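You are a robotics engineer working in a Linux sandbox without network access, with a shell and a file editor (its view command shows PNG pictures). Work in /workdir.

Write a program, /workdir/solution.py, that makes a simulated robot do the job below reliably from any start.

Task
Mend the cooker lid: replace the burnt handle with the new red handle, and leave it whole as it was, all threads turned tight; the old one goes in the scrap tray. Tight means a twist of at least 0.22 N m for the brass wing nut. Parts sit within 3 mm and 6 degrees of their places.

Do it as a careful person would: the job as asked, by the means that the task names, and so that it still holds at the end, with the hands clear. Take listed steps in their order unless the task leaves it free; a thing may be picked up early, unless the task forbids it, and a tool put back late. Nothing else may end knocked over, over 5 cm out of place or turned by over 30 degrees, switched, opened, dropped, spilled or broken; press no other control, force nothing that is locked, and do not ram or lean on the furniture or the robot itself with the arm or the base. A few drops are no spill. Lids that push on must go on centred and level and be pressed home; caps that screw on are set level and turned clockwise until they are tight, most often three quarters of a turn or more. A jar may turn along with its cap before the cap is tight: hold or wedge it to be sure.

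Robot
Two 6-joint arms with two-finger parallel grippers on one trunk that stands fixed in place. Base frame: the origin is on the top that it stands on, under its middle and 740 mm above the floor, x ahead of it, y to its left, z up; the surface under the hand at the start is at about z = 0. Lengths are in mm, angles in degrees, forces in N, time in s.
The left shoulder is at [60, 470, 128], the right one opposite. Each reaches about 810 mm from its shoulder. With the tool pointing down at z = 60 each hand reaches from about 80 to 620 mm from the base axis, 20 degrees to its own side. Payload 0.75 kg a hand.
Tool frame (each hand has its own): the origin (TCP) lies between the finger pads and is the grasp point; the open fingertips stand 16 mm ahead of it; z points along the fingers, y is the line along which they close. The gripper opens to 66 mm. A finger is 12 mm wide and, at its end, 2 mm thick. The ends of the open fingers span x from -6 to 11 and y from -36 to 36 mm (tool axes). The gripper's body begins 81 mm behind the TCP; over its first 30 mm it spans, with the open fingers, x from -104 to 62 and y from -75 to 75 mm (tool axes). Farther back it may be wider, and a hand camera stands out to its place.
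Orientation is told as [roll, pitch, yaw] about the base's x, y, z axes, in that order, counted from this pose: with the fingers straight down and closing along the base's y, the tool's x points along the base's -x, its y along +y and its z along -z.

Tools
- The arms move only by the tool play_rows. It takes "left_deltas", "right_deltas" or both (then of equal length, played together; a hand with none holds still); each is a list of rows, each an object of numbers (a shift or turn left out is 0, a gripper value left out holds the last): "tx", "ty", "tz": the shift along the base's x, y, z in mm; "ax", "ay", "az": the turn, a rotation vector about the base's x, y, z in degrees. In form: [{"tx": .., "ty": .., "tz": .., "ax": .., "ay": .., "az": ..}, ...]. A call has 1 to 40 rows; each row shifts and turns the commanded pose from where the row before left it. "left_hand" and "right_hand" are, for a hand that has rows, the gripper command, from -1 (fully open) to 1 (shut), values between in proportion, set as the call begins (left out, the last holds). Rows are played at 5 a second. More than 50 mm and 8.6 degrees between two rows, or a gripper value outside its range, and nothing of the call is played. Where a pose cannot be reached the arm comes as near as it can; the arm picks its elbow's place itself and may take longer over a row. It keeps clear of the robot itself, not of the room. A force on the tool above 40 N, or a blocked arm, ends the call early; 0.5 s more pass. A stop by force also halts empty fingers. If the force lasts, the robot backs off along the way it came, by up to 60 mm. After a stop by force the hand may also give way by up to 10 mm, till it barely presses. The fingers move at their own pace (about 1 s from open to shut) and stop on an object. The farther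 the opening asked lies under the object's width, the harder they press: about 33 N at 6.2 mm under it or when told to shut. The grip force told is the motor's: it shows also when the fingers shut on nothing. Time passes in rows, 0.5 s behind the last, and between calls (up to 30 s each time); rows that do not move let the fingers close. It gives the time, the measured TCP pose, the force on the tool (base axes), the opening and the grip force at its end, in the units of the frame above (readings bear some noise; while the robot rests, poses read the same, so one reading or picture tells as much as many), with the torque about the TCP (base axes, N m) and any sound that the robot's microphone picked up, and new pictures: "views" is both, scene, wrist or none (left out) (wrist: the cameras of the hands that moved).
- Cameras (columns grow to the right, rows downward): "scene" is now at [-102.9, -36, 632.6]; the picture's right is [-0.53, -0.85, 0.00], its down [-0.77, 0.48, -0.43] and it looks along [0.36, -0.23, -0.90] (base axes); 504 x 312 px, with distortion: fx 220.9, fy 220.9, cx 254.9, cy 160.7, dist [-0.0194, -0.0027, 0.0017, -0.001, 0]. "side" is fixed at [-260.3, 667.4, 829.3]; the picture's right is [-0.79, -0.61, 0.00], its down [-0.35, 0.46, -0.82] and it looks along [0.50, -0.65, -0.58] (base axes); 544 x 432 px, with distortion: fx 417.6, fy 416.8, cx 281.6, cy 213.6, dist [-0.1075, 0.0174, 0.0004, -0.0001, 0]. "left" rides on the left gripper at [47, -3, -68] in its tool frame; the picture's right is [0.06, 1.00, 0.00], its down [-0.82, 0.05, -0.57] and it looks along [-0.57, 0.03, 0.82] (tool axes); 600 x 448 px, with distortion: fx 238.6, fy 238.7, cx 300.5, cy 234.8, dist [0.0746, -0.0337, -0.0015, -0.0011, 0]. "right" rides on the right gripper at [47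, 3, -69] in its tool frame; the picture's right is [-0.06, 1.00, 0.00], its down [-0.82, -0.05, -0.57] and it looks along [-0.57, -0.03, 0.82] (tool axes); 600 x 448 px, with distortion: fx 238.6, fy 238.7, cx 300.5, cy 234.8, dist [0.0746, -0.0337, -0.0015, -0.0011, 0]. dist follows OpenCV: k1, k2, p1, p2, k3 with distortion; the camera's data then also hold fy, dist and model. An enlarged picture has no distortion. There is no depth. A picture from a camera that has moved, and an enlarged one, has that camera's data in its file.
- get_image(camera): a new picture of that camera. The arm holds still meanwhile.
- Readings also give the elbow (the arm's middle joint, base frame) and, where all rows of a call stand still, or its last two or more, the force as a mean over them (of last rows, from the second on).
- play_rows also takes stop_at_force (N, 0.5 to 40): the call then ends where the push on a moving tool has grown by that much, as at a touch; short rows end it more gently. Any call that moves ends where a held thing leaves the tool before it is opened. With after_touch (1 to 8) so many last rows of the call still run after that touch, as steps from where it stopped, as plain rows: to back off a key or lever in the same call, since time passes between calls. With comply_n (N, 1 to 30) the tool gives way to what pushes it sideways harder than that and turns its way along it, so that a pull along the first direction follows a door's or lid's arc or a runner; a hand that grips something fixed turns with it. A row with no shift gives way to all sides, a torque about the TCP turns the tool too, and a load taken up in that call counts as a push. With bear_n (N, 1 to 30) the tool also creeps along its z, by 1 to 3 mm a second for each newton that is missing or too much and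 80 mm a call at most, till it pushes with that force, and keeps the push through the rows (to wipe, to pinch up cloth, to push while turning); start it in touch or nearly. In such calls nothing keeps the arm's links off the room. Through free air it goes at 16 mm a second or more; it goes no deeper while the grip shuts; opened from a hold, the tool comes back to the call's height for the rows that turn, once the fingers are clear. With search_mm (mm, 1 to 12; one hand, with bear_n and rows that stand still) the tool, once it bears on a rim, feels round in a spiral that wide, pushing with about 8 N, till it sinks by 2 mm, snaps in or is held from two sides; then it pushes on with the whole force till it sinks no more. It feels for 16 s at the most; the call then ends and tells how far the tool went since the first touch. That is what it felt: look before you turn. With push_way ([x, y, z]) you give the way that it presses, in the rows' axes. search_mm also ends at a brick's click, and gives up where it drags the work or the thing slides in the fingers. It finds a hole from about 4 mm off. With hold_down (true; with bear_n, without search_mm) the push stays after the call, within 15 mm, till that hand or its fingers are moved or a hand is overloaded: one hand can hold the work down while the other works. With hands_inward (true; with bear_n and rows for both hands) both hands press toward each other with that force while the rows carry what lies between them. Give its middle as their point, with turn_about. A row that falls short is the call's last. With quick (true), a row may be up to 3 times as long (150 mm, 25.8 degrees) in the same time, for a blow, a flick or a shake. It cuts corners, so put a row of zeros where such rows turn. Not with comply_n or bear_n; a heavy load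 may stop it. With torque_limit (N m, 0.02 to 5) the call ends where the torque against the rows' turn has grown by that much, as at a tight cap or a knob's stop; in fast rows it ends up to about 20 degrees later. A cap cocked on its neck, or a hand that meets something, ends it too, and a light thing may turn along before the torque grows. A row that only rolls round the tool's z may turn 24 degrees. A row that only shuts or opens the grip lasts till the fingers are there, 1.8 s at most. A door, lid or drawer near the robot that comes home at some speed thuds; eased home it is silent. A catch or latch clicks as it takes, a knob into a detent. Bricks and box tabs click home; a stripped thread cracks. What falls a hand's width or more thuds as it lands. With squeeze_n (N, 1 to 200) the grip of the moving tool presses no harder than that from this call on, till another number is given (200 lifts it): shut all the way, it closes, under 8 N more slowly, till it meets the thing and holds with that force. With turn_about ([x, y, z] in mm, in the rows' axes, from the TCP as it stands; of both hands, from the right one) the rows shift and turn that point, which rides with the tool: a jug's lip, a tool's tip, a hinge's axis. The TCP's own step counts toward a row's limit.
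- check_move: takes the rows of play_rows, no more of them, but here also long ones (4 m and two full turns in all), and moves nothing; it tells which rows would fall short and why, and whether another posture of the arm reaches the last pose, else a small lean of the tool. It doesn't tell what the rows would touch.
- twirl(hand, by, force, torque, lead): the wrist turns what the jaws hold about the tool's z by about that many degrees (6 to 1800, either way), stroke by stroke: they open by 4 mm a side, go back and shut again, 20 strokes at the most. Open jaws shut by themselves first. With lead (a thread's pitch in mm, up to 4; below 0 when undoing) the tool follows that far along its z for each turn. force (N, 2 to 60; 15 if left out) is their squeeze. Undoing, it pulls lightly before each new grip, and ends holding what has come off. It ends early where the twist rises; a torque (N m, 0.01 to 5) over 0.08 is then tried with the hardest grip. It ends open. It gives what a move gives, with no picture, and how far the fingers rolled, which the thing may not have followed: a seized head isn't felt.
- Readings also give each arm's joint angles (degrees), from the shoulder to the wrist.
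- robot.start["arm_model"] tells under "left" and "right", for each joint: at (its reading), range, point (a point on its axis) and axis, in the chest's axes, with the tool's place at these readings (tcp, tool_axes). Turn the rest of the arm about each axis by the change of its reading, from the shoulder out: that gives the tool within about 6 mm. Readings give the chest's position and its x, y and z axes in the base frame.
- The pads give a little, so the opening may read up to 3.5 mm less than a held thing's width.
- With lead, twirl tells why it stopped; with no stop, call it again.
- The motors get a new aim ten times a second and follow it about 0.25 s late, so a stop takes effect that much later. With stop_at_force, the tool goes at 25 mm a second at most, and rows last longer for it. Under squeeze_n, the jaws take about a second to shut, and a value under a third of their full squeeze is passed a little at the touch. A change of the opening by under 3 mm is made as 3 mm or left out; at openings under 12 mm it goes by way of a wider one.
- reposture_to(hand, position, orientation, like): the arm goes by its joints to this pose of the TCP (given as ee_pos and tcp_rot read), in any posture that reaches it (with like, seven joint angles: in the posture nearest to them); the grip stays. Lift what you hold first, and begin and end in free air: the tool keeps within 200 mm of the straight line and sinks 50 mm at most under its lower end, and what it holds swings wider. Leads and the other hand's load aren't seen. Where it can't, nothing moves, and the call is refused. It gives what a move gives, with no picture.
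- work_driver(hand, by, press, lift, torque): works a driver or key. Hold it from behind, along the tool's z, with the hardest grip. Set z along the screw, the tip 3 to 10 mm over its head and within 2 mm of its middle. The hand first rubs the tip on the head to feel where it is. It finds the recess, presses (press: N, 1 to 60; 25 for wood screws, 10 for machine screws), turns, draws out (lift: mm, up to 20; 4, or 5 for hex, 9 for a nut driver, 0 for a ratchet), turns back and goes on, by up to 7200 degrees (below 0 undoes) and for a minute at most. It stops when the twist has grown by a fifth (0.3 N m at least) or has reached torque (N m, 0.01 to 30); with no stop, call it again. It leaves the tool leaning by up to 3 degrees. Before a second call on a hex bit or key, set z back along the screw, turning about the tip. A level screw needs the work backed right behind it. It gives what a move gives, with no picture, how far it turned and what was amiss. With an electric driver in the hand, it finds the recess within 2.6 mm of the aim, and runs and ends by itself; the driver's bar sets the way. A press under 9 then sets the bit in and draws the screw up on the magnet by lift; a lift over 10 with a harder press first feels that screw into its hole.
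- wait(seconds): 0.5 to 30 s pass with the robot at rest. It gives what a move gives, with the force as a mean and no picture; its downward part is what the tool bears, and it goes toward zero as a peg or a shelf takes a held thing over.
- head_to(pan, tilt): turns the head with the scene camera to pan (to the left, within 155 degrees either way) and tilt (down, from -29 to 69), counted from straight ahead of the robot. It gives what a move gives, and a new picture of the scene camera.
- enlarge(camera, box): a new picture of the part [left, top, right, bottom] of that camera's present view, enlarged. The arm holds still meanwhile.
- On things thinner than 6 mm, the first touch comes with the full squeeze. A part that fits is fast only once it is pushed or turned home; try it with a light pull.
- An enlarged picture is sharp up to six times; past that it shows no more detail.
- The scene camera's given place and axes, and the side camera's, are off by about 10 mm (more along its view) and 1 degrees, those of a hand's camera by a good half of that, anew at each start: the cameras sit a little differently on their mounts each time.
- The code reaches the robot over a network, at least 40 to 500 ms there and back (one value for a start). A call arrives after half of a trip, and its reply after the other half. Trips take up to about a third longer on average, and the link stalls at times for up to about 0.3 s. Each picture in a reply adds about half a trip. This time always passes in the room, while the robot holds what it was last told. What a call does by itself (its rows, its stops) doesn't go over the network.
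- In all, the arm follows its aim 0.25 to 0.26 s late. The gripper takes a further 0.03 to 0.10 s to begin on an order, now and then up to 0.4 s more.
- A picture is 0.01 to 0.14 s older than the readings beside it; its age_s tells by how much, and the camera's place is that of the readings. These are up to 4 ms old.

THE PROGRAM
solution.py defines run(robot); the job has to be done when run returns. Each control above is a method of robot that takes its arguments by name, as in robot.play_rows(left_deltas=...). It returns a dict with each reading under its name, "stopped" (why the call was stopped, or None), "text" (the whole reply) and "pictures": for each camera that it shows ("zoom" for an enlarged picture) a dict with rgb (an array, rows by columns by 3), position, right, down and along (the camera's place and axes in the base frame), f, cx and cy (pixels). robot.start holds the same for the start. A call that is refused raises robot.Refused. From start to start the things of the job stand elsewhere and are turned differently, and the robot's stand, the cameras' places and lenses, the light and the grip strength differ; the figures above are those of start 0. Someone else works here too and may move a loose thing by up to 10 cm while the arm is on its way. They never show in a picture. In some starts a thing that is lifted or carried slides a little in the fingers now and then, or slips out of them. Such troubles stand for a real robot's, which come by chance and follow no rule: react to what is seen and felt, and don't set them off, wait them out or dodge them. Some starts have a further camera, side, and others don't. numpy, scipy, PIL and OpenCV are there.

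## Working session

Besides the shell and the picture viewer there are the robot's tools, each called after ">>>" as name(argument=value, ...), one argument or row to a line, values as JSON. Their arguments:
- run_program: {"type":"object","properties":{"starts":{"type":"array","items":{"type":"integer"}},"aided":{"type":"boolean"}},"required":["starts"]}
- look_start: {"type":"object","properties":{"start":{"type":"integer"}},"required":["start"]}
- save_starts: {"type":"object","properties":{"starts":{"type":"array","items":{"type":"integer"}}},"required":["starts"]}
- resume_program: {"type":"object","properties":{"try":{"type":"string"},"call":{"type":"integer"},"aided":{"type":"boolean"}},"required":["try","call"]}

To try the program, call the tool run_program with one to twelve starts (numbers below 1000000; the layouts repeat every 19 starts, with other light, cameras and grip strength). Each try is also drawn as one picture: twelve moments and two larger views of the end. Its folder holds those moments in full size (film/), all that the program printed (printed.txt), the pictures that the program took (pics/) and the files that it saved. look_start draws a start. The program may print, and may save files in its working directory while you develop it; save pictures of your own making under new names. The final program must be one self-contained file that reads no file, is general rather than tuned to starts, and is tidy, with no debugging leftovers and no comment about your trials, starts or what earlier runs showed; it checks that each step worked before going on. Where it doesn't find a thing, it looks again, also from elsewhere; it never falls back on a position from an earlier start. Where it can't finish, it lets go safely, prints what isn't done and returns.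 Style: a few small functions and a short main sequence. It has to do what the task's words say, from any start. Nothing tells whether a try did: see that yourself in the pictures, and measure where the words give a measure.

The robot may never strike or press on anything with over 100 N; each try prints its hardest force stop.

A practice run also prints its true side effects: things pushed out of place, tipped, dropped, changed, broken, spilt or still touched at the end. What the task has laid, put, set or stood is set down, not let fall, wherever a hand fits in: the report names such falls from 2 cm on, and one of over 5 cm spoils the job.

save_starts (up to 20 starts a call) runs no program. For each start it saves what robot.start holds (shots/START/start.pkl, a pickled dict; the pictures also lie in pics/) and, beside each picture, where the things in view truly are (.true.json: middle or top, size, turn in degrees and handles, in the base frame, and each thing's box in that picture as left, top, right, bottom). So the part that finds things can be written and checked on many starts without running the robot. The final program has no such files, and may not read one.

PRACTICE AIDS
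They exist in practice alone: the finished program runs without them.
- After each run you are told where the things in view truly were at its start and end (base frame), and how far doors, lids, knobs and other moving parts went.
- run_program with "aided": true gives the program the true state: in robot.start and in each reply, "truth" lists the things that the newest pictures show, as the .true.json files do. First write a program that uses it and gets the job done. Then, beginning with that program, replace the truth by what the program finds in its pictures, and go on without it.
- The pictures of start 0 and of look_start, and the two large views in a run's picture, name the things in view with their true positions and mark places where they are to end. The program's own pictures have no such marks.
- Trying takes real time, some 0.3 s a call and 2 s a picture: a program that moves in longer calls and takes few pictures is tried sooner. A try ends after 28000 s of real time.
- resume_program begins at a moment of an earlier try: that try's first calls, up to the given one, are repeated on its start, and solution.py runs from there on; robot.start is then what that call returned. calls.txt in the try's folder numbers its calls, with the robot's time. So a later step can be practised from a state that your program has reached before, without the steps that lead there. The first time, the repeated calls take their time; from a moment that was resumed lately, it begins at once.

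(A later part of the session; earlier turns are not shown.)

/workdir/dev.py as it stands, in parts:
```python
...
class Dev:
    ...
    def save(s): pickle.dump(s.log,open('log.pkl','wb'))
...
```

```bash
cd /workdir; sed -n 900,1365p solution.py
```

```text
    raise Trouble(f"the fingers miss the {part.name}")


def lift(arm, height):
    arm.move(raised(arm.pose(), height), pace=4)
    in_hand(arm)


def release(arm):
    part, arm.load = arm.load, None
    part.put(arm.pose(part.held), FREE)
    arm.grip(arm.width + 12)


def lower(arm, spot):
    """Take the load to a spot, lower it until it is borne and let go."""
    arm.travel(raised(spot, 30), arm.load.held)
    in_hand(arm)
    refresh(arm, [arm.shoot()])
    arm.move(raised(spot, 8), arm.load.held, pace=10)
    arm.touch_down(26)
    release(arm)


def set_down(arm, spot):
    """Put the load on a spot and see that it is there."""
    part = arm.load
    lower(arm, spot)
    sight(arm, part)
    arm.scene.rest(part, part.pose)
    arm.move(raised(arm.pose(), 50), pace=15)


def open_table(arm, part):
    """The place on the table, within easy reach, that is farthest from other things; its x points away."""
    inward = -np.sign(arm.points[0, 1])
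    spots = [place(*arm.points[0, :2], 0, inward * angle) @ place(310) for angle in range(-20, 61, 10)]
    return max(spots, key=lambda spot: min(170, arm.scene.clearance(part, spot[:3, 3])) - abs(spot[1, 3]) / 20)


def let_go(arm):
    """Empty the hand: a nut on its stud stays there, anything loose is laid on the open table."""
    part = arm.load
    if part and part.leeway is not ON_STUD:
        spot = open_table(arm, part)
        tool = spot @ place(yaw=-np.clip(arm.roll, -150, 150)) @ DOWN
        arm.travel(raised(tool, 25 + max(16, -part.lowest(tool @ part.held))))
        arm.touch_down(60)
        release(arm)
    arm.load = None
    arm.grip(max(arm.width, 25))
    arm.rise()


# ---------------------------------------------------------------- the wing nuts
# The fingers take a nut by its hub, with the wings between them.

PICK_GRIP, TURN_GRIP = place(0.8, 0, 17.3) @ DOWN, place(0.8, 0, 18.8) @ DOWN
HUB, WING, WING_TIPS, BAR_WIDTH = (10, 16), (EMPTY, 6), (30, 38), (11, 35)
TIGHT = 0.46  # N m as read at the wrist, whose own friction takes up to 0.1 of it


def facing(arm, pose, roll):
    """A nut's pose, the way round that puts the last joint nearest to an angle."""
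    return min((pose, pose @ place(yaw=180)), key=lambda way: abs(arm.roll_for(way @ TURN_GRIP) - roll))


def reach_for(arm, nut, way):
    """Bring the open fingers round a nut on its stud, for strokes clockwise (1) or the other way (-1)."""
    for _ in range(2):
        nut.pose = facing(arm, nut.pose, -70 * way)
        arm.travel(raised(nut.pose @ TURN_GRIP, 32))
        sight(arm, nut, NEAR)
    approach(arm, nut, TURN_GRIP)


def take_hold(arm, nut):
    """Grip a nut on its stud, and count the angle by which it lagged in the last stroke."""
    expected = nut.pose
    grasp(arm, nut, TURN_GRIP, HUB)
    nut.height += gap(expected, nut.pose)[5] / 360


def stroke(arm, nut, roll, **options):
    """Turn the held nut until the last joint is at an angle."""
    before = arm.roll
    arm.spin(roll - before, **options)
    nut.height -= (arm.roll - before) / 360
    nut.pose = nut.pose @ place(z=(before - arm.roll) / 360, yaw=before - arm.roll)


def wind_back(arm, nut, way):
    """Let go of a nut and turn the hand back for the next stroke, with the fingertips clear of the handle."""
    arm.load, nut.pose = None, facing(arm, nut.pose, -70 * way)
    arm.grip(OPENING)
    tips = apply(arm.pose(), (0, 0, 16))[2]
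    if tips < NUT_SEAT_Z + 4.5:
        arm.sink(tips - NUT_SEAT_Z - 6)
    arm.anchor()
    arm.spin(arm.roll_for(nut.pose @ TURN_GRIP) - arm.roll, torque_limit=0.3)
    if arm.stopped:
        raise Trouble(f"a finger catches beside the {nut.name}")


def comes_up(arm):
    """Pull lightly at the held nut; if it follows, it is off its stud and is lifted clear."""
    risen = 0.0
    for _ in range(3):
        risen -= arm.sink(-4)
        if risen > 3:
            arm.load.height, arm.load.leeway = None, FREE
            lift(arm, 20)
            return True
    return False


def unscrew(arm, nut):
    """Turn a nut off its stud, half a turn at a time and slowly until it is loose, and lift it."""
    reach_for(arm, nut, -1)
    loose = nut.height + 0.1
    for _ in range(20):
        take_hold(arm, nut)
        last = nut.height + (arm.roll + 50) / 360 > NUT_FREE_Z - 0.1
        stroke(arm, nut, -160 if last else -50, pace=23 if nut.height > loose else 2.5)
        if last and comes_up(arm):
            return
        wind_back(arm, nut, -1)
    raise Trouble(f"the {nut.name} does not come off")


def corner_for(arm, nut):
    """The free corner of the board that this arm reaches best, as a nut's pose."""
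    spots = [arm.scene.lid.pose @ place(BOARD.middle[0] + x * 115, y * 78, BOARD_TOP, -56 * x * y)
             for x in (-1, 1) for y in (-1, 1)]
    taken = [other.middle() for other in arm.scene.others(nut)]
    spot = min(spots, key=lambda spot: abs(arm.reach(spot) - 350)
               + sum(20 * max(0, 70 - size(spot[:3, 3] - middle)) for middle in taken))
    return facing(arm, spot, np.clip(arm.roll, -50, 50))


def move_by_wing(arm, nut):
    """Take a hemmed-in nut by whichever wing has more room, and stand it in a corner."""
    grip = max((place(x, 0, 26.5) @ DOWN for x in (15, -9)), key=lambda grip: arm.scene.finger_room(nut, grip, 16))
    approach(arm, nut, grip, 16)
    grasp(arm, nut, grip, WING)
    lift(arm, 24)
    set_down(arm, corner_for(arm, nut))


def under_tips(nut):
    """For a nut on its side: the level frame on the ground between its wing tips, with x toward its foot."""
    heading = np.degrees(np.arctan2(-nut.pose[1, 2], -nut.pose[0, 2]))
    return place(*apply(nut.pose, (0, 0, 12.4))[:2], nut.lowest(nut.pose), heading)


def pick_by_tips(arm, nut, lean):
    """Lift a nut that lies on its side, with the hand leaning toward its foot; returns its pose as it lay."""
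    ways = [frame((0, 0, 1.5), (0, lean, 0)) @ place(yaw=yaw) @ DOWN @ place(-3.4 - lean / 7, 0, -16)
            for yaw in (180, 0)]
    if lean or abs(arm.roll_for(under_tips(nut) @ ways[0])) < 100:
        ways.reverse()
    grip = inverse(nut.pose) @ under_tips(nut) @ ways[1]
    approach(arm, nut, grip)
    grasp(arm, nut, grip, WING_TIPS, 1.0)
    lift(arm, 24)
    return inverse(under_tips(nut)) @ nut.pose


def stand_up(arm, nut):
    """Take a nut that lies on its side to the open table, and there tip it over until it falls on its foot."""
    lie = pick_by_tips(arm, nut, 0)
    spot = open_table(arm, nut) @ place(yaw=np.sign(arm.points[0, 1]) * 90)
    set_down(arm, spot @ lie)
    tipped = frame(turn=(0, 86, 0)) @ pick_by_tips(arm, nut, -35)
    lower(arm, under_tips(nut) @ raised(tipped, -nut.lowest(tipped)))
    locate(arm, nut)
    if tilt_of(nut.pose) > 30:
        raise Trouble(f"the {nut.name} has not come upright")


def pick_nut(arm, nut):
    """Lift a loose nut by its hub."""
    if on_side(nut.pose):
        stand_up(arm, nut)
    nut.pose = facing(arm, nut.pose, 0)
    if arm.scene.finger_room(nut, PICK_GRIP, 25) < 3:
        move_by_wing(arm, nut)
    approach(arm, nut, PICK_GRIP, 25)
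    grasp(arm, nut, PICK_GRIP, HUB, 0.6)
    lift(arm, 20)


def start_thread(arm, nut):
    """Set the held nut on its stud and give it a first long turn, until the thread holds it."""
    for shift in sorted(product((0, -1.5, 1.5), repeat=2), key=size):
        top = nut.stud @ place(*shift, NUT_FREE_Z)
        top = top @ place(yaw=arm.roll_for(top @ PICK_GRIP) + 160)
        arm.travel(raised(top, 24) @ place(0, 5), nut.held)
        in_hand(arm)
        slid = gap(inverse(PICK_GRIP), nut.held)
        if size(slid[:2]) > 3.5 or size(slid[3:5]) > (4 if any(shift) else 8):
            raise Trouble(f"the {nut.name} has slid in the fingers")
        held = nudged(inverse(PICK_GRIP), slid * [1, 1, 1, 0, 0, 0])
        arm.landmarks.append((STUD, nut.stud))
        bearings(arm, top[:3, 3])
        arm.landmarks.pop()
        arm.move(raised(top, 7), held, pace=10)
        arm.settle(arm.above(top, 5), held, sideways=0.45)
        arm.touch_down(12)
        nut.thread(NUT_FREE_Z, gap(nut.stud, arm.pose(nut.held))[5])
        stroke(arm, nut, 160, torque_limit=0.3)
        if not comes_up(arm):
            return wind_back(arm, nut, 1)
    raise Trouble(f"the thread does not take the {nut.name}")


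def screw_down(arm, nut):
    """Run a started nut down its stud, half a turn at a time, until it is tight."""
    for _ in range(20):
        take_hold(arm, nut)
        stroke(arm, nut, 50, torque_limit=0.2)
        if arm.stopped or nut.height < NUT_SEAT_Z + 0.1:
            while arm.twist < TIGHT and arm.roll < 155:
                stroke(arm, nut, arm.roll + 4)
            if arm.twist >= TIGHT:
                break
        wind_back(arm, nut, 1)
    else:
        raise Trouble(f"the {nut.name} does not come tight")
    arm.load = None
    arm.grip(OPENING)
    sight(arm, nut)
    if nut.pose[2, 3] > NUT_SEAT_Z + 2:
        unscrew(arm, nut)
        raise Trouble(f"the {nut.name} bound above its seat and is off again")
    arm.rise()


# ---------------------------------------------------------------- the handles

OPEN_SPACE = frame((230, -260, 190)) @ DOWN


def handle_grip(handle, along, lean):
    """The tool's pose on a handle, leaning to its far end, with the camera looking at the holes."""
    tips = frame((along, 0, 13 if on_side(handle.pose) else 2), (0, lean, 0))
    return handle.footing() @ tips @ place(-8.4, 0, 16, 180) @ DOWN


def best_grip(arm, handle, goal):
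    """The grip nearest to upright and to the middle that has room, and serves a handle here and at its goal."""
    def cost(choice):
        total = abs(choice[0] - 75) / 30 + choice[1] / 10
        total += max(0, 4 - arm.scene.finger_room(handle, handle_grip(handle, *choice), OPENING))
        for pose in (handle.pose, goal):
            tool = pose @ handle_grip(handle, *choice)
            elbow = arm.angles_for(raised(tool, TRAVEL_Z - tool[2, 3]))[2]
            total += max(0, 45 - elbow) / 3 + max(0, 160 - size(tool[:2, 3])) / 5
        return total

    choice = min(product(range(45, 151, 15), range(0, 26, 5)), key=cost)
    return handle_grip(handle, *choice)


def pick_handle(arm, handle, goal):
    """Grip a handle so that it can be taken to a goal, and lift it."""
    grip = best_grip(arm, handle, goal)
    roll = arm.roll_for(handle.pose @ grip)
    skew = frame(grip[:3, 3]) @ place(yaw=roll - np.clip(roll, -166, 166)) @ frame(-grip[:3, 3])
    approach(arm, handle, skew @ grip)
    grasp(arm, handle, skew @ grip, BAR_WIDTH)
    handle.held = handle.held @ skew
    lift(arm, 36)


def swing_round(arm, goal):
    """Turn the load for a goal where there is room for it."""
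    arm.rise()
    angles = arm.angles_for(OPEN_SPACE)
    for angles[5] in (arm.angles[5], arm.angles_for(goal, arm.load.held)[5]):
        arm.drive(angles)


def lay_flat(arm, handle):
    """Take a handle that lies on its side to the open table, and there tip it over until it falls flat."""
    leans = [open_table(arm, handle) @ frame(turn=(roll, 0, 0)) for roll in (42, -42)]
    roomier = max(leans, key=lambda lean: arm.scene.clearance(handle, apply(lean, (0, 0, 150)) * (1, 1, 0)))
    tipped = roomier @ place(NEW_BAR.middle[0], yaw=180) @ inverse(handle.footing())
    pick_handle(arm, handle, tipped)
    swing_round(arm, tipped)
    lower(arm, raised(tipped, -handle.lowest(tipped)))
    arm.move(arm.pose() @ place(z=-40), pace=10)
    locate(arm, handle)
    if on_side(handle.pose):
        raise Trouble(f"the {handle.name} does not lie flat")


def seat_handle(arm, seat):
    """Bring the holes of the held handle over the studs, feel them in and lower it to its seat."""
    handle, middle = arm.load, place(np.mean(STUDS))
    for shift in sorted(product((0, -1.8, 1.8), repeat=2), key=size):
        goal = seat @ middle @ place(*shift)
        arm.travel(raised(seat, 34), handle.held)
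        in_hand(arm)
        for height in (9, 6):
            bearings(arm)
            arm.settle(arm.above(raised(goal, 22), height), handle.held @ middle, sideways=0.5)
        arm.touch_down(gap(goal, arm.pose(handle.held @ middle))[2] - 19)
        in_hand(arm)
        holes = apply(inverse(seat) @ arm.pose(handle.held), [(stud, 0, 0) for stud in STUDS])
        if holes[:, 2].max() < STUD_TOP - SEAT_Z - 1.7:
            break
    else:
        raise Trouble("the red handle does not go onto the studs")
    for height in (12, 5):
        arm.move(raised(seat @ middle, height), handle.held @ middle, pace=5)
    arm.touch_down(10)
    release(arm)
    sight(arm, handle)
    if size(gap(seat @ middle, handle.pose @ middle)[:3]) > 4.5:
        raise Trouble("the red handle does not sit on its seat")
    handle.put(seat, FIXED)
    arm.move(raised(arm.pose(), 50), pace=15)


def bed_in(arm, tray, handle):
    """The pose for a handle, lying as it does, in the middle of the tray, with its far end toward the arm."""
    ways = [tray.pose @ place(z=TRAY_FLOOR, yaw=yaw) @ place(-OLD_BAR.middle[0]) for yaw in (0, 180)]
    return max(ways, key=arm.reach) @ inverse(handle.footing())


# ---------------------------------------------------------------- the job

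ATTEMPTS = 8


class Job:
    """The steps of the job. Each begins with empty hands and can be taken up again after trouble."""

    def __init__(self, robot):
        self.robot, self.scene, self.active = robot, Scene(), None
        self.arms = {side: Arm(robot, side, self.scene) for side in ("right", "left")}

    def use(self, arm):
        """Make an arm ready for work, with the other out of its way."""
        if self.active not in (None, arm):
            self.active.park()
        self.active = arm
        if arm.eye is arm.mount:
            arm.park()
            arm.calibrate()
        if not arm.landmarks:
            lock_on(arm)
        return arm

    def least_stretched(self, goal):
        return max(self.arms.values(), key=lambda arm: arm.angles_for(goal)[2])

    def arm_for(self, nut):
        """The arm for a nut, chosen for good once a hand has seen the lid; it finds the nut again if that is lost."""
        if not nut.side:
            self.use(self.least_stretched(nut.pose @ TURN_GRIP))
            nut.side = self.least_stretched(nut.pose @ TURN_GRIP).side
        arm = self.use(self.arms[nut.side])
        if nut.lost:
            locate(arm, nut)
            off = gap(nut.stud, nut.pose)
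            if size(off[:2]) < 6 and off[2] > SEAT_Z and tilt_of(nut.pose) < 15:
                nut.thread(nut.height or NUT_FREE_Z, off[5])
            else:
                nut.height = None
        return arm

    def look_around(self):
        scene = self.scene
        for arm in self.arms.values():
            arm.park()
        for part in (scene.lid, scene.tray, scene.new):
            survey(self.robot, part)
        scene.old.put(raised(scene.lid.pose, SEAT_Z), FIXED)
        for nut, stud in zip(scene.nuts, STUDS):
            nut.stud = scene.lid.pose @ place(stud)
            nut.thread(NUT_SEAT_Z, 0)

    def take_off(self, nut):
        arm = self.arm_for(nut)
        if nut.height:
            unscrew(arm, nut)
        else:
            pick_nut(arm, nut)
        set_down(arm, corner_for(arm, nut))

    def scrap(self, handle):
        arm, tray = self.use(self.arms["right"]), self.scene.tray
        locate(arm, tray)
        sight(arm, tray)
        if handle.lost:
            locate(arm, handle)
        pick_handle(arm, handle, bed_in(arm, tray, handle))
        arm.travel(raised(bed_in(arm, tray, handle), 110), handle.held)
        sight(arm, tray, NEAR)
        set_down(arm, bed_in(arm, tray, handle))
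        ends = apply(inverse(tray.pose) @ handle.pose, np.vstack([body.corners for body in handle.bodies]))
        if np.any(abs(ends).max(0) > (120, 50, 39)):
            raise Trouble("the burnt handle does not lie in the tray")

    def fit(self, handle):
        arm, seat = self.use(self.arms["right"]), raised(self.scene.lid.pose, SEAT_Z)
        if handle.lost:
            locate(arm, handle)
        if on_side(handle.pose):
            lay_flat(arm, handle)
        pick_handle(arm, handle, seat)
        swing_round(arm, seat)
        seat_handle(arm, seat)

    def put_on(self, nut):
        arm = self.arm_for(nut)
        if nut.height:
            reach_for(arm, nut, 1)
        else:
            pick_nut(arm, nut)
            start_thread(arm, nut)
        screw_down(arm, nut)

    def clear(self, *parts):
        """Empty the working hand and lift it; it will find its bearings afresh, and these parts if they are loose."""
        if self.active:
            self.active.landmarks = []
            let_go(self.active)
        for part in parts:
            part.lost |= part.leeway in (FLAT, FREE)

    def finish(self):
        self.clear()
        for arm in self.arms.values():
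            arm.park()

    def persist(self, step, *parts):
        """Try a step until it is done, a few times at most; returns whether it is."""
        for attempt in range(ATTEMPTS):
            try:
                if attempt:
                    self.clear(*parts)
                step(*parts)
                return True
            except (Trouble, self.robot.Refused) as trouble:
                print(f"Trouble: {trouble}.")
        return False


def run(robot):
    job = Job(robot)
    old, new, (inner, outer) = job.scene.old, job.scene.new, job.scene.nuts
    steps = [("find the parts", job.look_around),
             ("take off the inner nut", job.take_off, inner),
             ("take off the outer nut", job.take_off, outer),
             ("lay the burnt handle in the scrap tray", job.scrap, old),
             ("fit the red handle", job.fit, new),
             ("screw the inner nut tight", job.put_on, inner),
             ("screw the outer nut tight", job.put_on, outer)]
    while steps and job.persist(*steps[0][1:]):
        steps.pop(0)
    job.persist(job.finish)
    if steps:
        print("Not done: " + "; ".join(step[0] for step in steps) + ".")
```

```bash
cd /workdir; ls runs/073_start106/film; python3 - <<'E'
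from PIL import Image
import glob
im=Image.open('runs/073_start106/film.png'); print(im.size)
for f in sorted(glob.glob('runs/073_start106/film/*')): print(f, Image.open(f).size if f.endswith('png') else '')
E
grep -n -B6 -A6 -i 'passed its limit\|stopped' runs/073_start113/calls.txt | cut -c1-220 | head -60; head -5 runs/073_start113/calls.txt | cut -c1-200
```

```text
00_0s.png
01_34s.png
02_71s.png
03_131s.png
04_211s.png
05_341s.png
06_479s.png
07_672s.png
08_829s.png
09_1024s.png
10_1197s.png
11_1425s.png
(1280, 1000)
runs/073_start106/film/00_0s.png (640, 400)
runs/073_start106/film/01_34s.png (640, 400)
runs/073_start106/film/02_71s.png (640, 400)
runs/073_start106/film/03_131s.png (640, 400)
runs/073_start106/film/04_211s.png (640, 400)
runs/073_start106/film/05_341s.png (640, 400)
runs/073_start106/film/06_479s.png (640, 400)
runs/073_start106/film/07_672s.png (640, 400)
runs/073_start106/film/08_829s.png (640, 400)
runs/073_start106/film/09_1024s.png (640, 400)
runs/073_start106/film/10_1197s.png (640, 400)
runs/073_start106/film/11_1425s.png (640, 400)
1 0.9 s reposture_to
2 3.1 s reposture_to
3 4.1 s reposture_to
4 6.3 s reposture_to
5 7.6 s head_to
```

>>> run_program(
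  starts=[118,119,120,121,122,123,124,125,126,127,128,129],
)

```text
start 118: the program ran to its end; ended at 1654 s after 863 calls; force stops 0; side effects: none; picture: runs/075_start118/film.png
truly, at the start (base frame, mm): red handle middle [46.0, -197.0, 8.0], turned -133.0 degrees; brass wing nut middle [300.0, 125.0, 76.0], turned -90.0 degrees; brass wing nut middle [300.0, 65.0, 76.0], turned -90.0 degrees; burnt handle middle [300.0, 48.0, 58.0], turned -90.0 degrees; scrap top [345.0, -180.0, 4.0], turned -85.0 degrees; scrap tray middle [345.0, -180.0, 15.0], turned -85.0 degrees; leaflet middle [546.0, 61.0, 133.0], turned -91.0 degrees
truly, at the end (base frame, mm): red handle middle [300.0, 48.0, 58.0], turned -90.0 degrees; brass wing nut middle [300.0, 125.0, 76.0], turned 98.0 degrees; brass wing nut middle [300.0, 65.0, 76.0], turned 79.0 degrees; burnt handle middle [344.0, -184.0, 12.0], turned -85.0 degrees; scrap top [345.0, -180.0, 4.0], turned -85.0 degrees; scrap tray middle [345.0, -180.0, 15.0], turned -85.0 degrees

start 119: the program ran to its end; ended at 1287 s after 859 calls; force stops 0; side effects: none; picture: runs/075_start119/film.png
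truly, at the start (base frame, mm): red handle middle [143.0, -200.0, 8.0], turned -58.0 degrees; brass wing nut middle [300.0, 25.0, 76.0], turned -90.0 degrees; brass wing nut middle [300.0, -35.0, 76.0], turned -90.0 degrees; burnt handle middle [300.0, -52.0, 58.0], turned -90.0 degrees; scrap top [411.0, -313.0, 4.0], turned -112.0 degrees; scrap tray middle [411.0, -313.0, 15.0], turned -112.0 degrees; leaflet middle [584.0, 225.0, 133.0], turned -90.0 degrees
truly, at the end (base frame, mm): red handle middle [300.0, -53.0, 58.0], turned -90.0 degrees; brass wing nut middle [300.0, 25.0, 76.0], turned -90.0 degrees; brass wing nut middle [300.0, -35.0, 76.0], turned -168.0 degrees; burnt handle middle [412.0, -314.0, 12.0], turned -112.0 degrees; scrap top [411.0, -313.0, 4.0], turned -112.0 degrees; scrap tray middle [411.0, -313.0, 15.0], turned -112.0 degrees; leaflet middle [584.0, 225.0, 133.0], turned -90.0 degrees

start 120: the program ran to its end; ended at 1622 s after 949 calls; force stops 0; side effects: none; picture: runs/075_start120/film.png
truly, at the start (base frame, mm): red handle middle [177.0, -31.0, 8.0], turned -133.0 degrees; brass wing nut middle [250.0, 175.0, 76.0], turned -90.0 degrees; brass wing nut middle [250.0, 115.0, 76.0], turned -90.0 degrees; burnt handle middle [250.0, 98.0, 58.0], turned -90.0 degrees; scrap top [150.0, -213.0, 4.0], turned -161.0 degrees; leaflet middle [504.0, 158.0, 133.0], turned -84.0 degrees; scrap tray middle [150.0, -213.0, 15.0], turned -161.0 degrees
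truly, at the end (base frame, mm): red handle middle [251.0, 98.0, 58.0], turned -90.0 degrees; brass wing nut middle [250.0, 175.0, 76.0], turned 93.0 degrees; brass wing nut middle [250.0, 115.0, 76.0], turned 71.0 degrees; burnt handle middle [148.0, -217.0, 12.0], turned -161.0 degrees; scrap top [150.0, -213.0, 4.0], turned -161.0 degrees; scrap tray middle [150.0, -213.0, 15.0], turned -161.0 degrees; leaflet middle [504.0, 158.0, 133.0], turned -84.0 degrees
Trouble: the inner wing nut is not where it should be.

start 121: the program ran to its end; ended at 1414 s after 976 calls; force stops 0; side effects: none; picture: runs/075_start121/film.png
truly, at the start (base frame, mm): red handle middle [148.0, -14.0, 8.0], turned 55.0 degrees; brass wing nut middle [350.0, 175.0, 76.0], turned -90.0 degrees; brass wing nut middle [350.0, 115.0, 76.0], turned -90.0 degrees; burnt handle middle [350.0, 98.0, 58.0], turned -90.0 degrees; scrap top [479.0, -94.0, 4.0], turned -99.0 degrees; scrap tray middle [479.0, -94.0, 15.0], turned -99.0 degrees; leaflet middle [621.0, 276.0, 133.0], turned -100.0 degrees
truly, at the end (base frame, mm): red handle middle [349.0, 98.0, 58.0], turned -90.0 degrees; brass wing nut middle [350.0, 175.0, 76.0], turned 104.0 degrees; brass wing nut middle [350.0, 115.0, 76.0], turned 85.0 degrees; burnt handle middle [479.0, -98.0, 12.0], turned -99.0 degrees; scrap top [479.0, -94.0, 4.0], turned -99.0 degrees; leaflet middle [621.0, 276.0, 133.0], turned -100.0 degrees
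Trouble: a place is beyond the right arm's reach.

start 122: the program ran to its end; ended at 1393 s after 859 calls; force stops 0; side effects: none; picture: runs/075_start122/film.png
truly, at the start (base frame, mm): red handle middle [144.0, -190.0, 8.0], turned -1.0 degrees; brass wing nut middle [300.0, 125.0, 76.0], turned -90.0 degrees; brass wing nut middle [300.0, 65.0, 76.0], turned -90.0 degrees; burnt handle middle [300.0, 48.0, 58.0], turned -90.0 degrees; scrap top [448.0, -192.0, 4.0], turned -74.0 degrees; scrap tray middle [448.0, -192.0, 15.0], turned -74.0 degrees; leaflet middle [618.0, 184.0, 133.0], turned -86.0 degrees
truly, at the end (base frame, mm): red handle middle [300.0, 48.0, 58.0], turned -89.0 degrees; brass wing nut middle [300.0, 125.0, 76.0], turned 91.0 degrees; brass wing nut middle [300.0, 65.0, 76.0], turned 80.0 degrees; burnt handle middle [446.0, -194.0, 12.0], turned -74.0 degrees; scrap top [448.0, -192.0, 4.0], turned -74.0 degrees; scrap tray middle [448.0, -192.0, 15.0], turned -74.0 degrees

start 123: the program ran to its end; ended at 1686 s after 883 calls; force stops 0; side effects: none; picture: runs/075_start123/film.png
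truly, at the start (base frame, mm): red handle middle [100.0, -204.0, 8.0], turned 132.0 degrees; brass wing nut middle [250.0, 25.0, 76.0], turned -90.0 degrees; brass wing nut middle [250.0, -35.0, 76.0], turned -90.0 degrees; burnt handle middle [250.0, -52.0, 58.0], turned -90.0 degrees; scrap top [356.0, -215.0, 4.0], turned -88.0 degrees; leaflet middle [558.0, 171.0, 133.0], turned -97.0 degrees; scrap tray middle [356.0, -215.0, 15.0], turned -88.0 degrees
truly, at the end (base frame, mm): red handle middle [251.0, -52.0, 58.0], turned -90.0 degrees; brass wing nut middle [250.0, 25.0, 76.0], turned -93.0 degrees; brass wing nut middle [250.0, -35.0, 76.0], turned -141.0 degrees; burnt handle middle [356.0, -215.0, 12.0], turned -88.0 degrees; scrap top [356.0, -215.0, 4.0], turned -88.0 degrees; scrap tray middle [356.0, -215.0, 15.0], turned -88.0 degrees

start 124: the program ran to its end; ended at 1282 s after 857 calls; force stops 0; side effects: none; picture: runs/075_start124/film.png
truly, at the start (base frame, mm): red handle middle [153.0, -161.0, 8.0], turned 110.0 degrees; brass wing nut middle [300.0, 75.0, 76.0], turned -90.0 degrees; brass wing nut middle [300.0, 15.0, 76.0], turned -90.0 degrees; burnt handle middle [300.0, -2.0, 58.0], turned -90.0 degrees; scrap top [359.0, -256.0, 4.0], turned -86.0 degrees; leaflet middle [538.0, 41.0, 133.0], turned -90.0 degrees; scrap tray middle [359.0, -256.0, 15.0], turned -86.0 degrees
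truly, at the end (base frame, mm): red handle middle [301.0, -3.0, 58.0], turned -90.0 degrees; brass wing nut middle [300.0, 75.0, 76.0], turned 82.0 degrees; brass wing nut middle [300.0, 15.0, 76.0], turned 80.0 degrees; burnt handle middle [358.0, -256.0, 12.0], turned -86.0 degrees; scrap top [359.0, -256.0, 4.0], turned -86.0 degrees; scrap tray middle [359.0, -256.0, 15.0], turned -86.0 degrees

start 125: the program ran to its end; ended at 1418 s after 905 calls; force stops 0; side effects: none; picture: runs/075_start125/film.png
truly, at the start (base frame, mm): red handle middle [165.0, -136.0, 8.0], turned 135.0 degrees; brass wing nut middle [350.0, 175.0, 76.0], turned -90.0 degrees; brass wing nut middle [350.0, 115.0, 76.0], turned -90.0 degrees; burnt handle middle [350.0, 98.0, 58.0], turned -90.0 degrees; scrap top [455.0, -165.0, 4.0], turned -63.0 degrees; scrap tray middle [455.0, -165.0, 15.0], turned -63.0 degrees; leaflet middle [636.0, 262.0, 133.0], turned -98.0 degrees
truly, at the end (base frame, mm): red handle middle [350.0, 99.0, 58.0], turned -90.0 degrees; brass wing nut middle [350.0, 175.0, 76.0], turned 107.0 degrees; brass wing nut middle [350.0, 115.0, 76.0], turned 84.0 degrees; burnt handle middle [455.0, -168.0, 12.0], turned -63.0 degrees; scrap top [455.0, -165.0, 4.0], turned -63.0 degrees; leaflet middle [636.0, 262.0, 133.0], turned -98.0 degrees; scrap tray middle [455.0, -165.0, 15.0], turned -63.0 degrees
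Trouble: the red handle is not where it should be.

start 126: the program ran to its end; ended at 1526 s after 871 calls; force stops 0; side effects: none; picture: runs/075_start126/film.png
truly, at the start (base frame, mm): red handle middle [105.0, -186.0, 8.0], turned 125.0 degrees; brass wing nut middle [350.0, -25.0, 76.0], turned -90.0 degrees; brass wing nut middle [350.0, -85.0, 76.0], turned -90.0 degrees; burnt handle middle [350.0, -102.0, 58.0], turned -90.0 degrees; scrap top [451.0, -318.0, 4.0], turned -85.0 degrees; scrap tray middle [451.0, -318.0, 15.0], turned -85.0 degrees
truly, at the end (base frame, mm): red handle middle [349.0, -101.0, 58.0], turned -90.0 degrees; brass wing nut middle [350.0, -25.0, 76.0], turned -153.0 degrees; brass wing nut middle [350.0, -85.0, 76.0], turned -163.0 degrees; burnt handle middle [451.0, -322.0, 12.0], turned -85.0 degrees; scrap top [451.0, -318.0, 4.0], turned -85.0 degrees; scrap tray middle [451.0, -318.0, 15.0], turned -85.0 degrees

start 127: the program ran to its end; ended at 1275 s after 864 calls; force stops 0; side effects: none; picture: runs/075_start127/film.png
truly, at the start (base frame, mm): red handle middle [205.0, -239.0, 8.0], turned 5.0 degrees; brass wing nut middle [300.0, 75.0, 76.0], turned -90.0 degrees; brass wing nut middle [300.0, 15.0, 76.0], turned -90.0 degrees; burnt handle middle [300.0, -2.0, 58.0], turned -90.0 degrees; scrap top [439.0, -268.0, 4.0], turned -89.0 degrees; leaflet middle [555.0, 146.0, 133.0], turned -86.0 degrees; scrap tray middle [439.0, -268.0, 15.0], turned -89.0 degrees
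truly, at the end (base frame, mm): red handle middle [299.0, -3.0, 58.0], turned -90.0 degrees; brass wing nut middle [300.0, 75.0, 76.0], turned 82.0 degrees; brass wing nut middle [300.0, 15.0, 76.0], turned 78.0 degrees; burnt handle middle [439.0, -268.0, 12.0], turned -89.0 degrees; scrap top [439.0, -268.0, 4.0], turned -89.0 degrees; scrap tray middle [439.0, -268.0, 15.0], turned -89.0 degrees
Trouble: the red handle is not where it should be.

start 128: the program ran to its end; ended at 1508 s after 882 calls; force stops 0; side effects: none; picture: runs/075_start128/film.png
truly, at the start (base frame, mm): red handle middle [39.0, -148.0, 8.0], turned -17.0 degrees; brass wing nut middle [350.0, 75.0, 76.0], turned -90.0 degrees; brass wing nut middle [350.0, 15.0, 76.0], turned -90.0 degrees; burnt handle middle [350.0, -2.0, 58.0], turned -90.0 degrees; scrap top [356.0, -182.0, 4.0], turned 75.0 degrees; scrap tray middle [356.0, -182.0, 15.0], turned 75.0 degrees; leaflet middle [588.0, 261.0, 133.0], turned -85.0 degrees
truly, at the end (base frame, mm): red handle middle [350.0, -3.0, 58.0], turned -90.0 degrees; brass wing nut middle [350.0, 75.0, 76.0], turned 103.0 degrees; brass wing nut middle [350.0, 15.0, 76.0], turned 80.0 degrees; burnt handle middle [354.0, -183.0, 12.0], turned -105.0 degrees; scrap top [356.0, -182.0, 4.0], turned 75.0 degrees; leaflet middle [588.0, 261.0, 133.0], turned -85.0 degrees; scrap tray middle [356.0, -182.0, 15.0], turned 75.0 degrees

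start 129: the program ran to its end; ended at 1490 s after 845 calls; force stops 0; side effects: none; picture: runs/075_start129/film.png
truly, at the start (base frame, mm): red handle middle [109.0, -238.0, 8.0], turned -101.0 degrees; brass wing nut middle [350.0, -25.0, 76.0], turned -90.0 degrees; brass wing nut middle [350.0, -85.0, 76.0], turned -90.0 degrees; burnt handle middle [350.0, -102.0, 58.0], turned -90.0 degrees; scrap top [335.0, -297.0, 4.0], turned 96.0 degrees; scrap tray middle [335.0, -297.0, 15.0], turned 96.0 degrees; leaflet middle [636.0, 135.0, 133.0], turned -87.0 degrees
truly, at the end (base frame, mm): red handle middle [349.0, -103.0, 58.0], turned -90.0 degrees; brass wing nut middle [350.0, -25.0, 76.0], turned 44.0 degrees; brass wing nut middle [350.0, -85.0, 76.0], turned -173.0 degrees; burnt handle middle [336.0, -308.0, 12.0], turned -85.0 degrees; scrap top [335.0, -297.0, 4.0], turned 96.0 degrees; scrap tray middle [335.0, -297.0, 15.0], turned 96.0 degrees
```

```bash
cd /workdir; python3 - <<'E'
from PIL import Image, ImageDraw
import glob
for name,pat,rng in (('endA','runs/075_start%d/film.png',range(118,130)),('endB','runs/073_start%d/film.png',range(106,118))):
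    W=Image.new('RGB',(4*480,3*300))
    for i,s in enumerate(rng):
        im=Image.open(pat%s).convert('RGB').crop((0,600,640,1000)).resize((480,300),Image.LANCZOS)
        ImageDraw.Draw(im).text((5,285),str(s),fill=(255,255,0))
        W.paste(im,((i%4)*480,(i//4)*300))
    W.save(f'/tmp/{name}.png')
E
```

```text
(no output)
```

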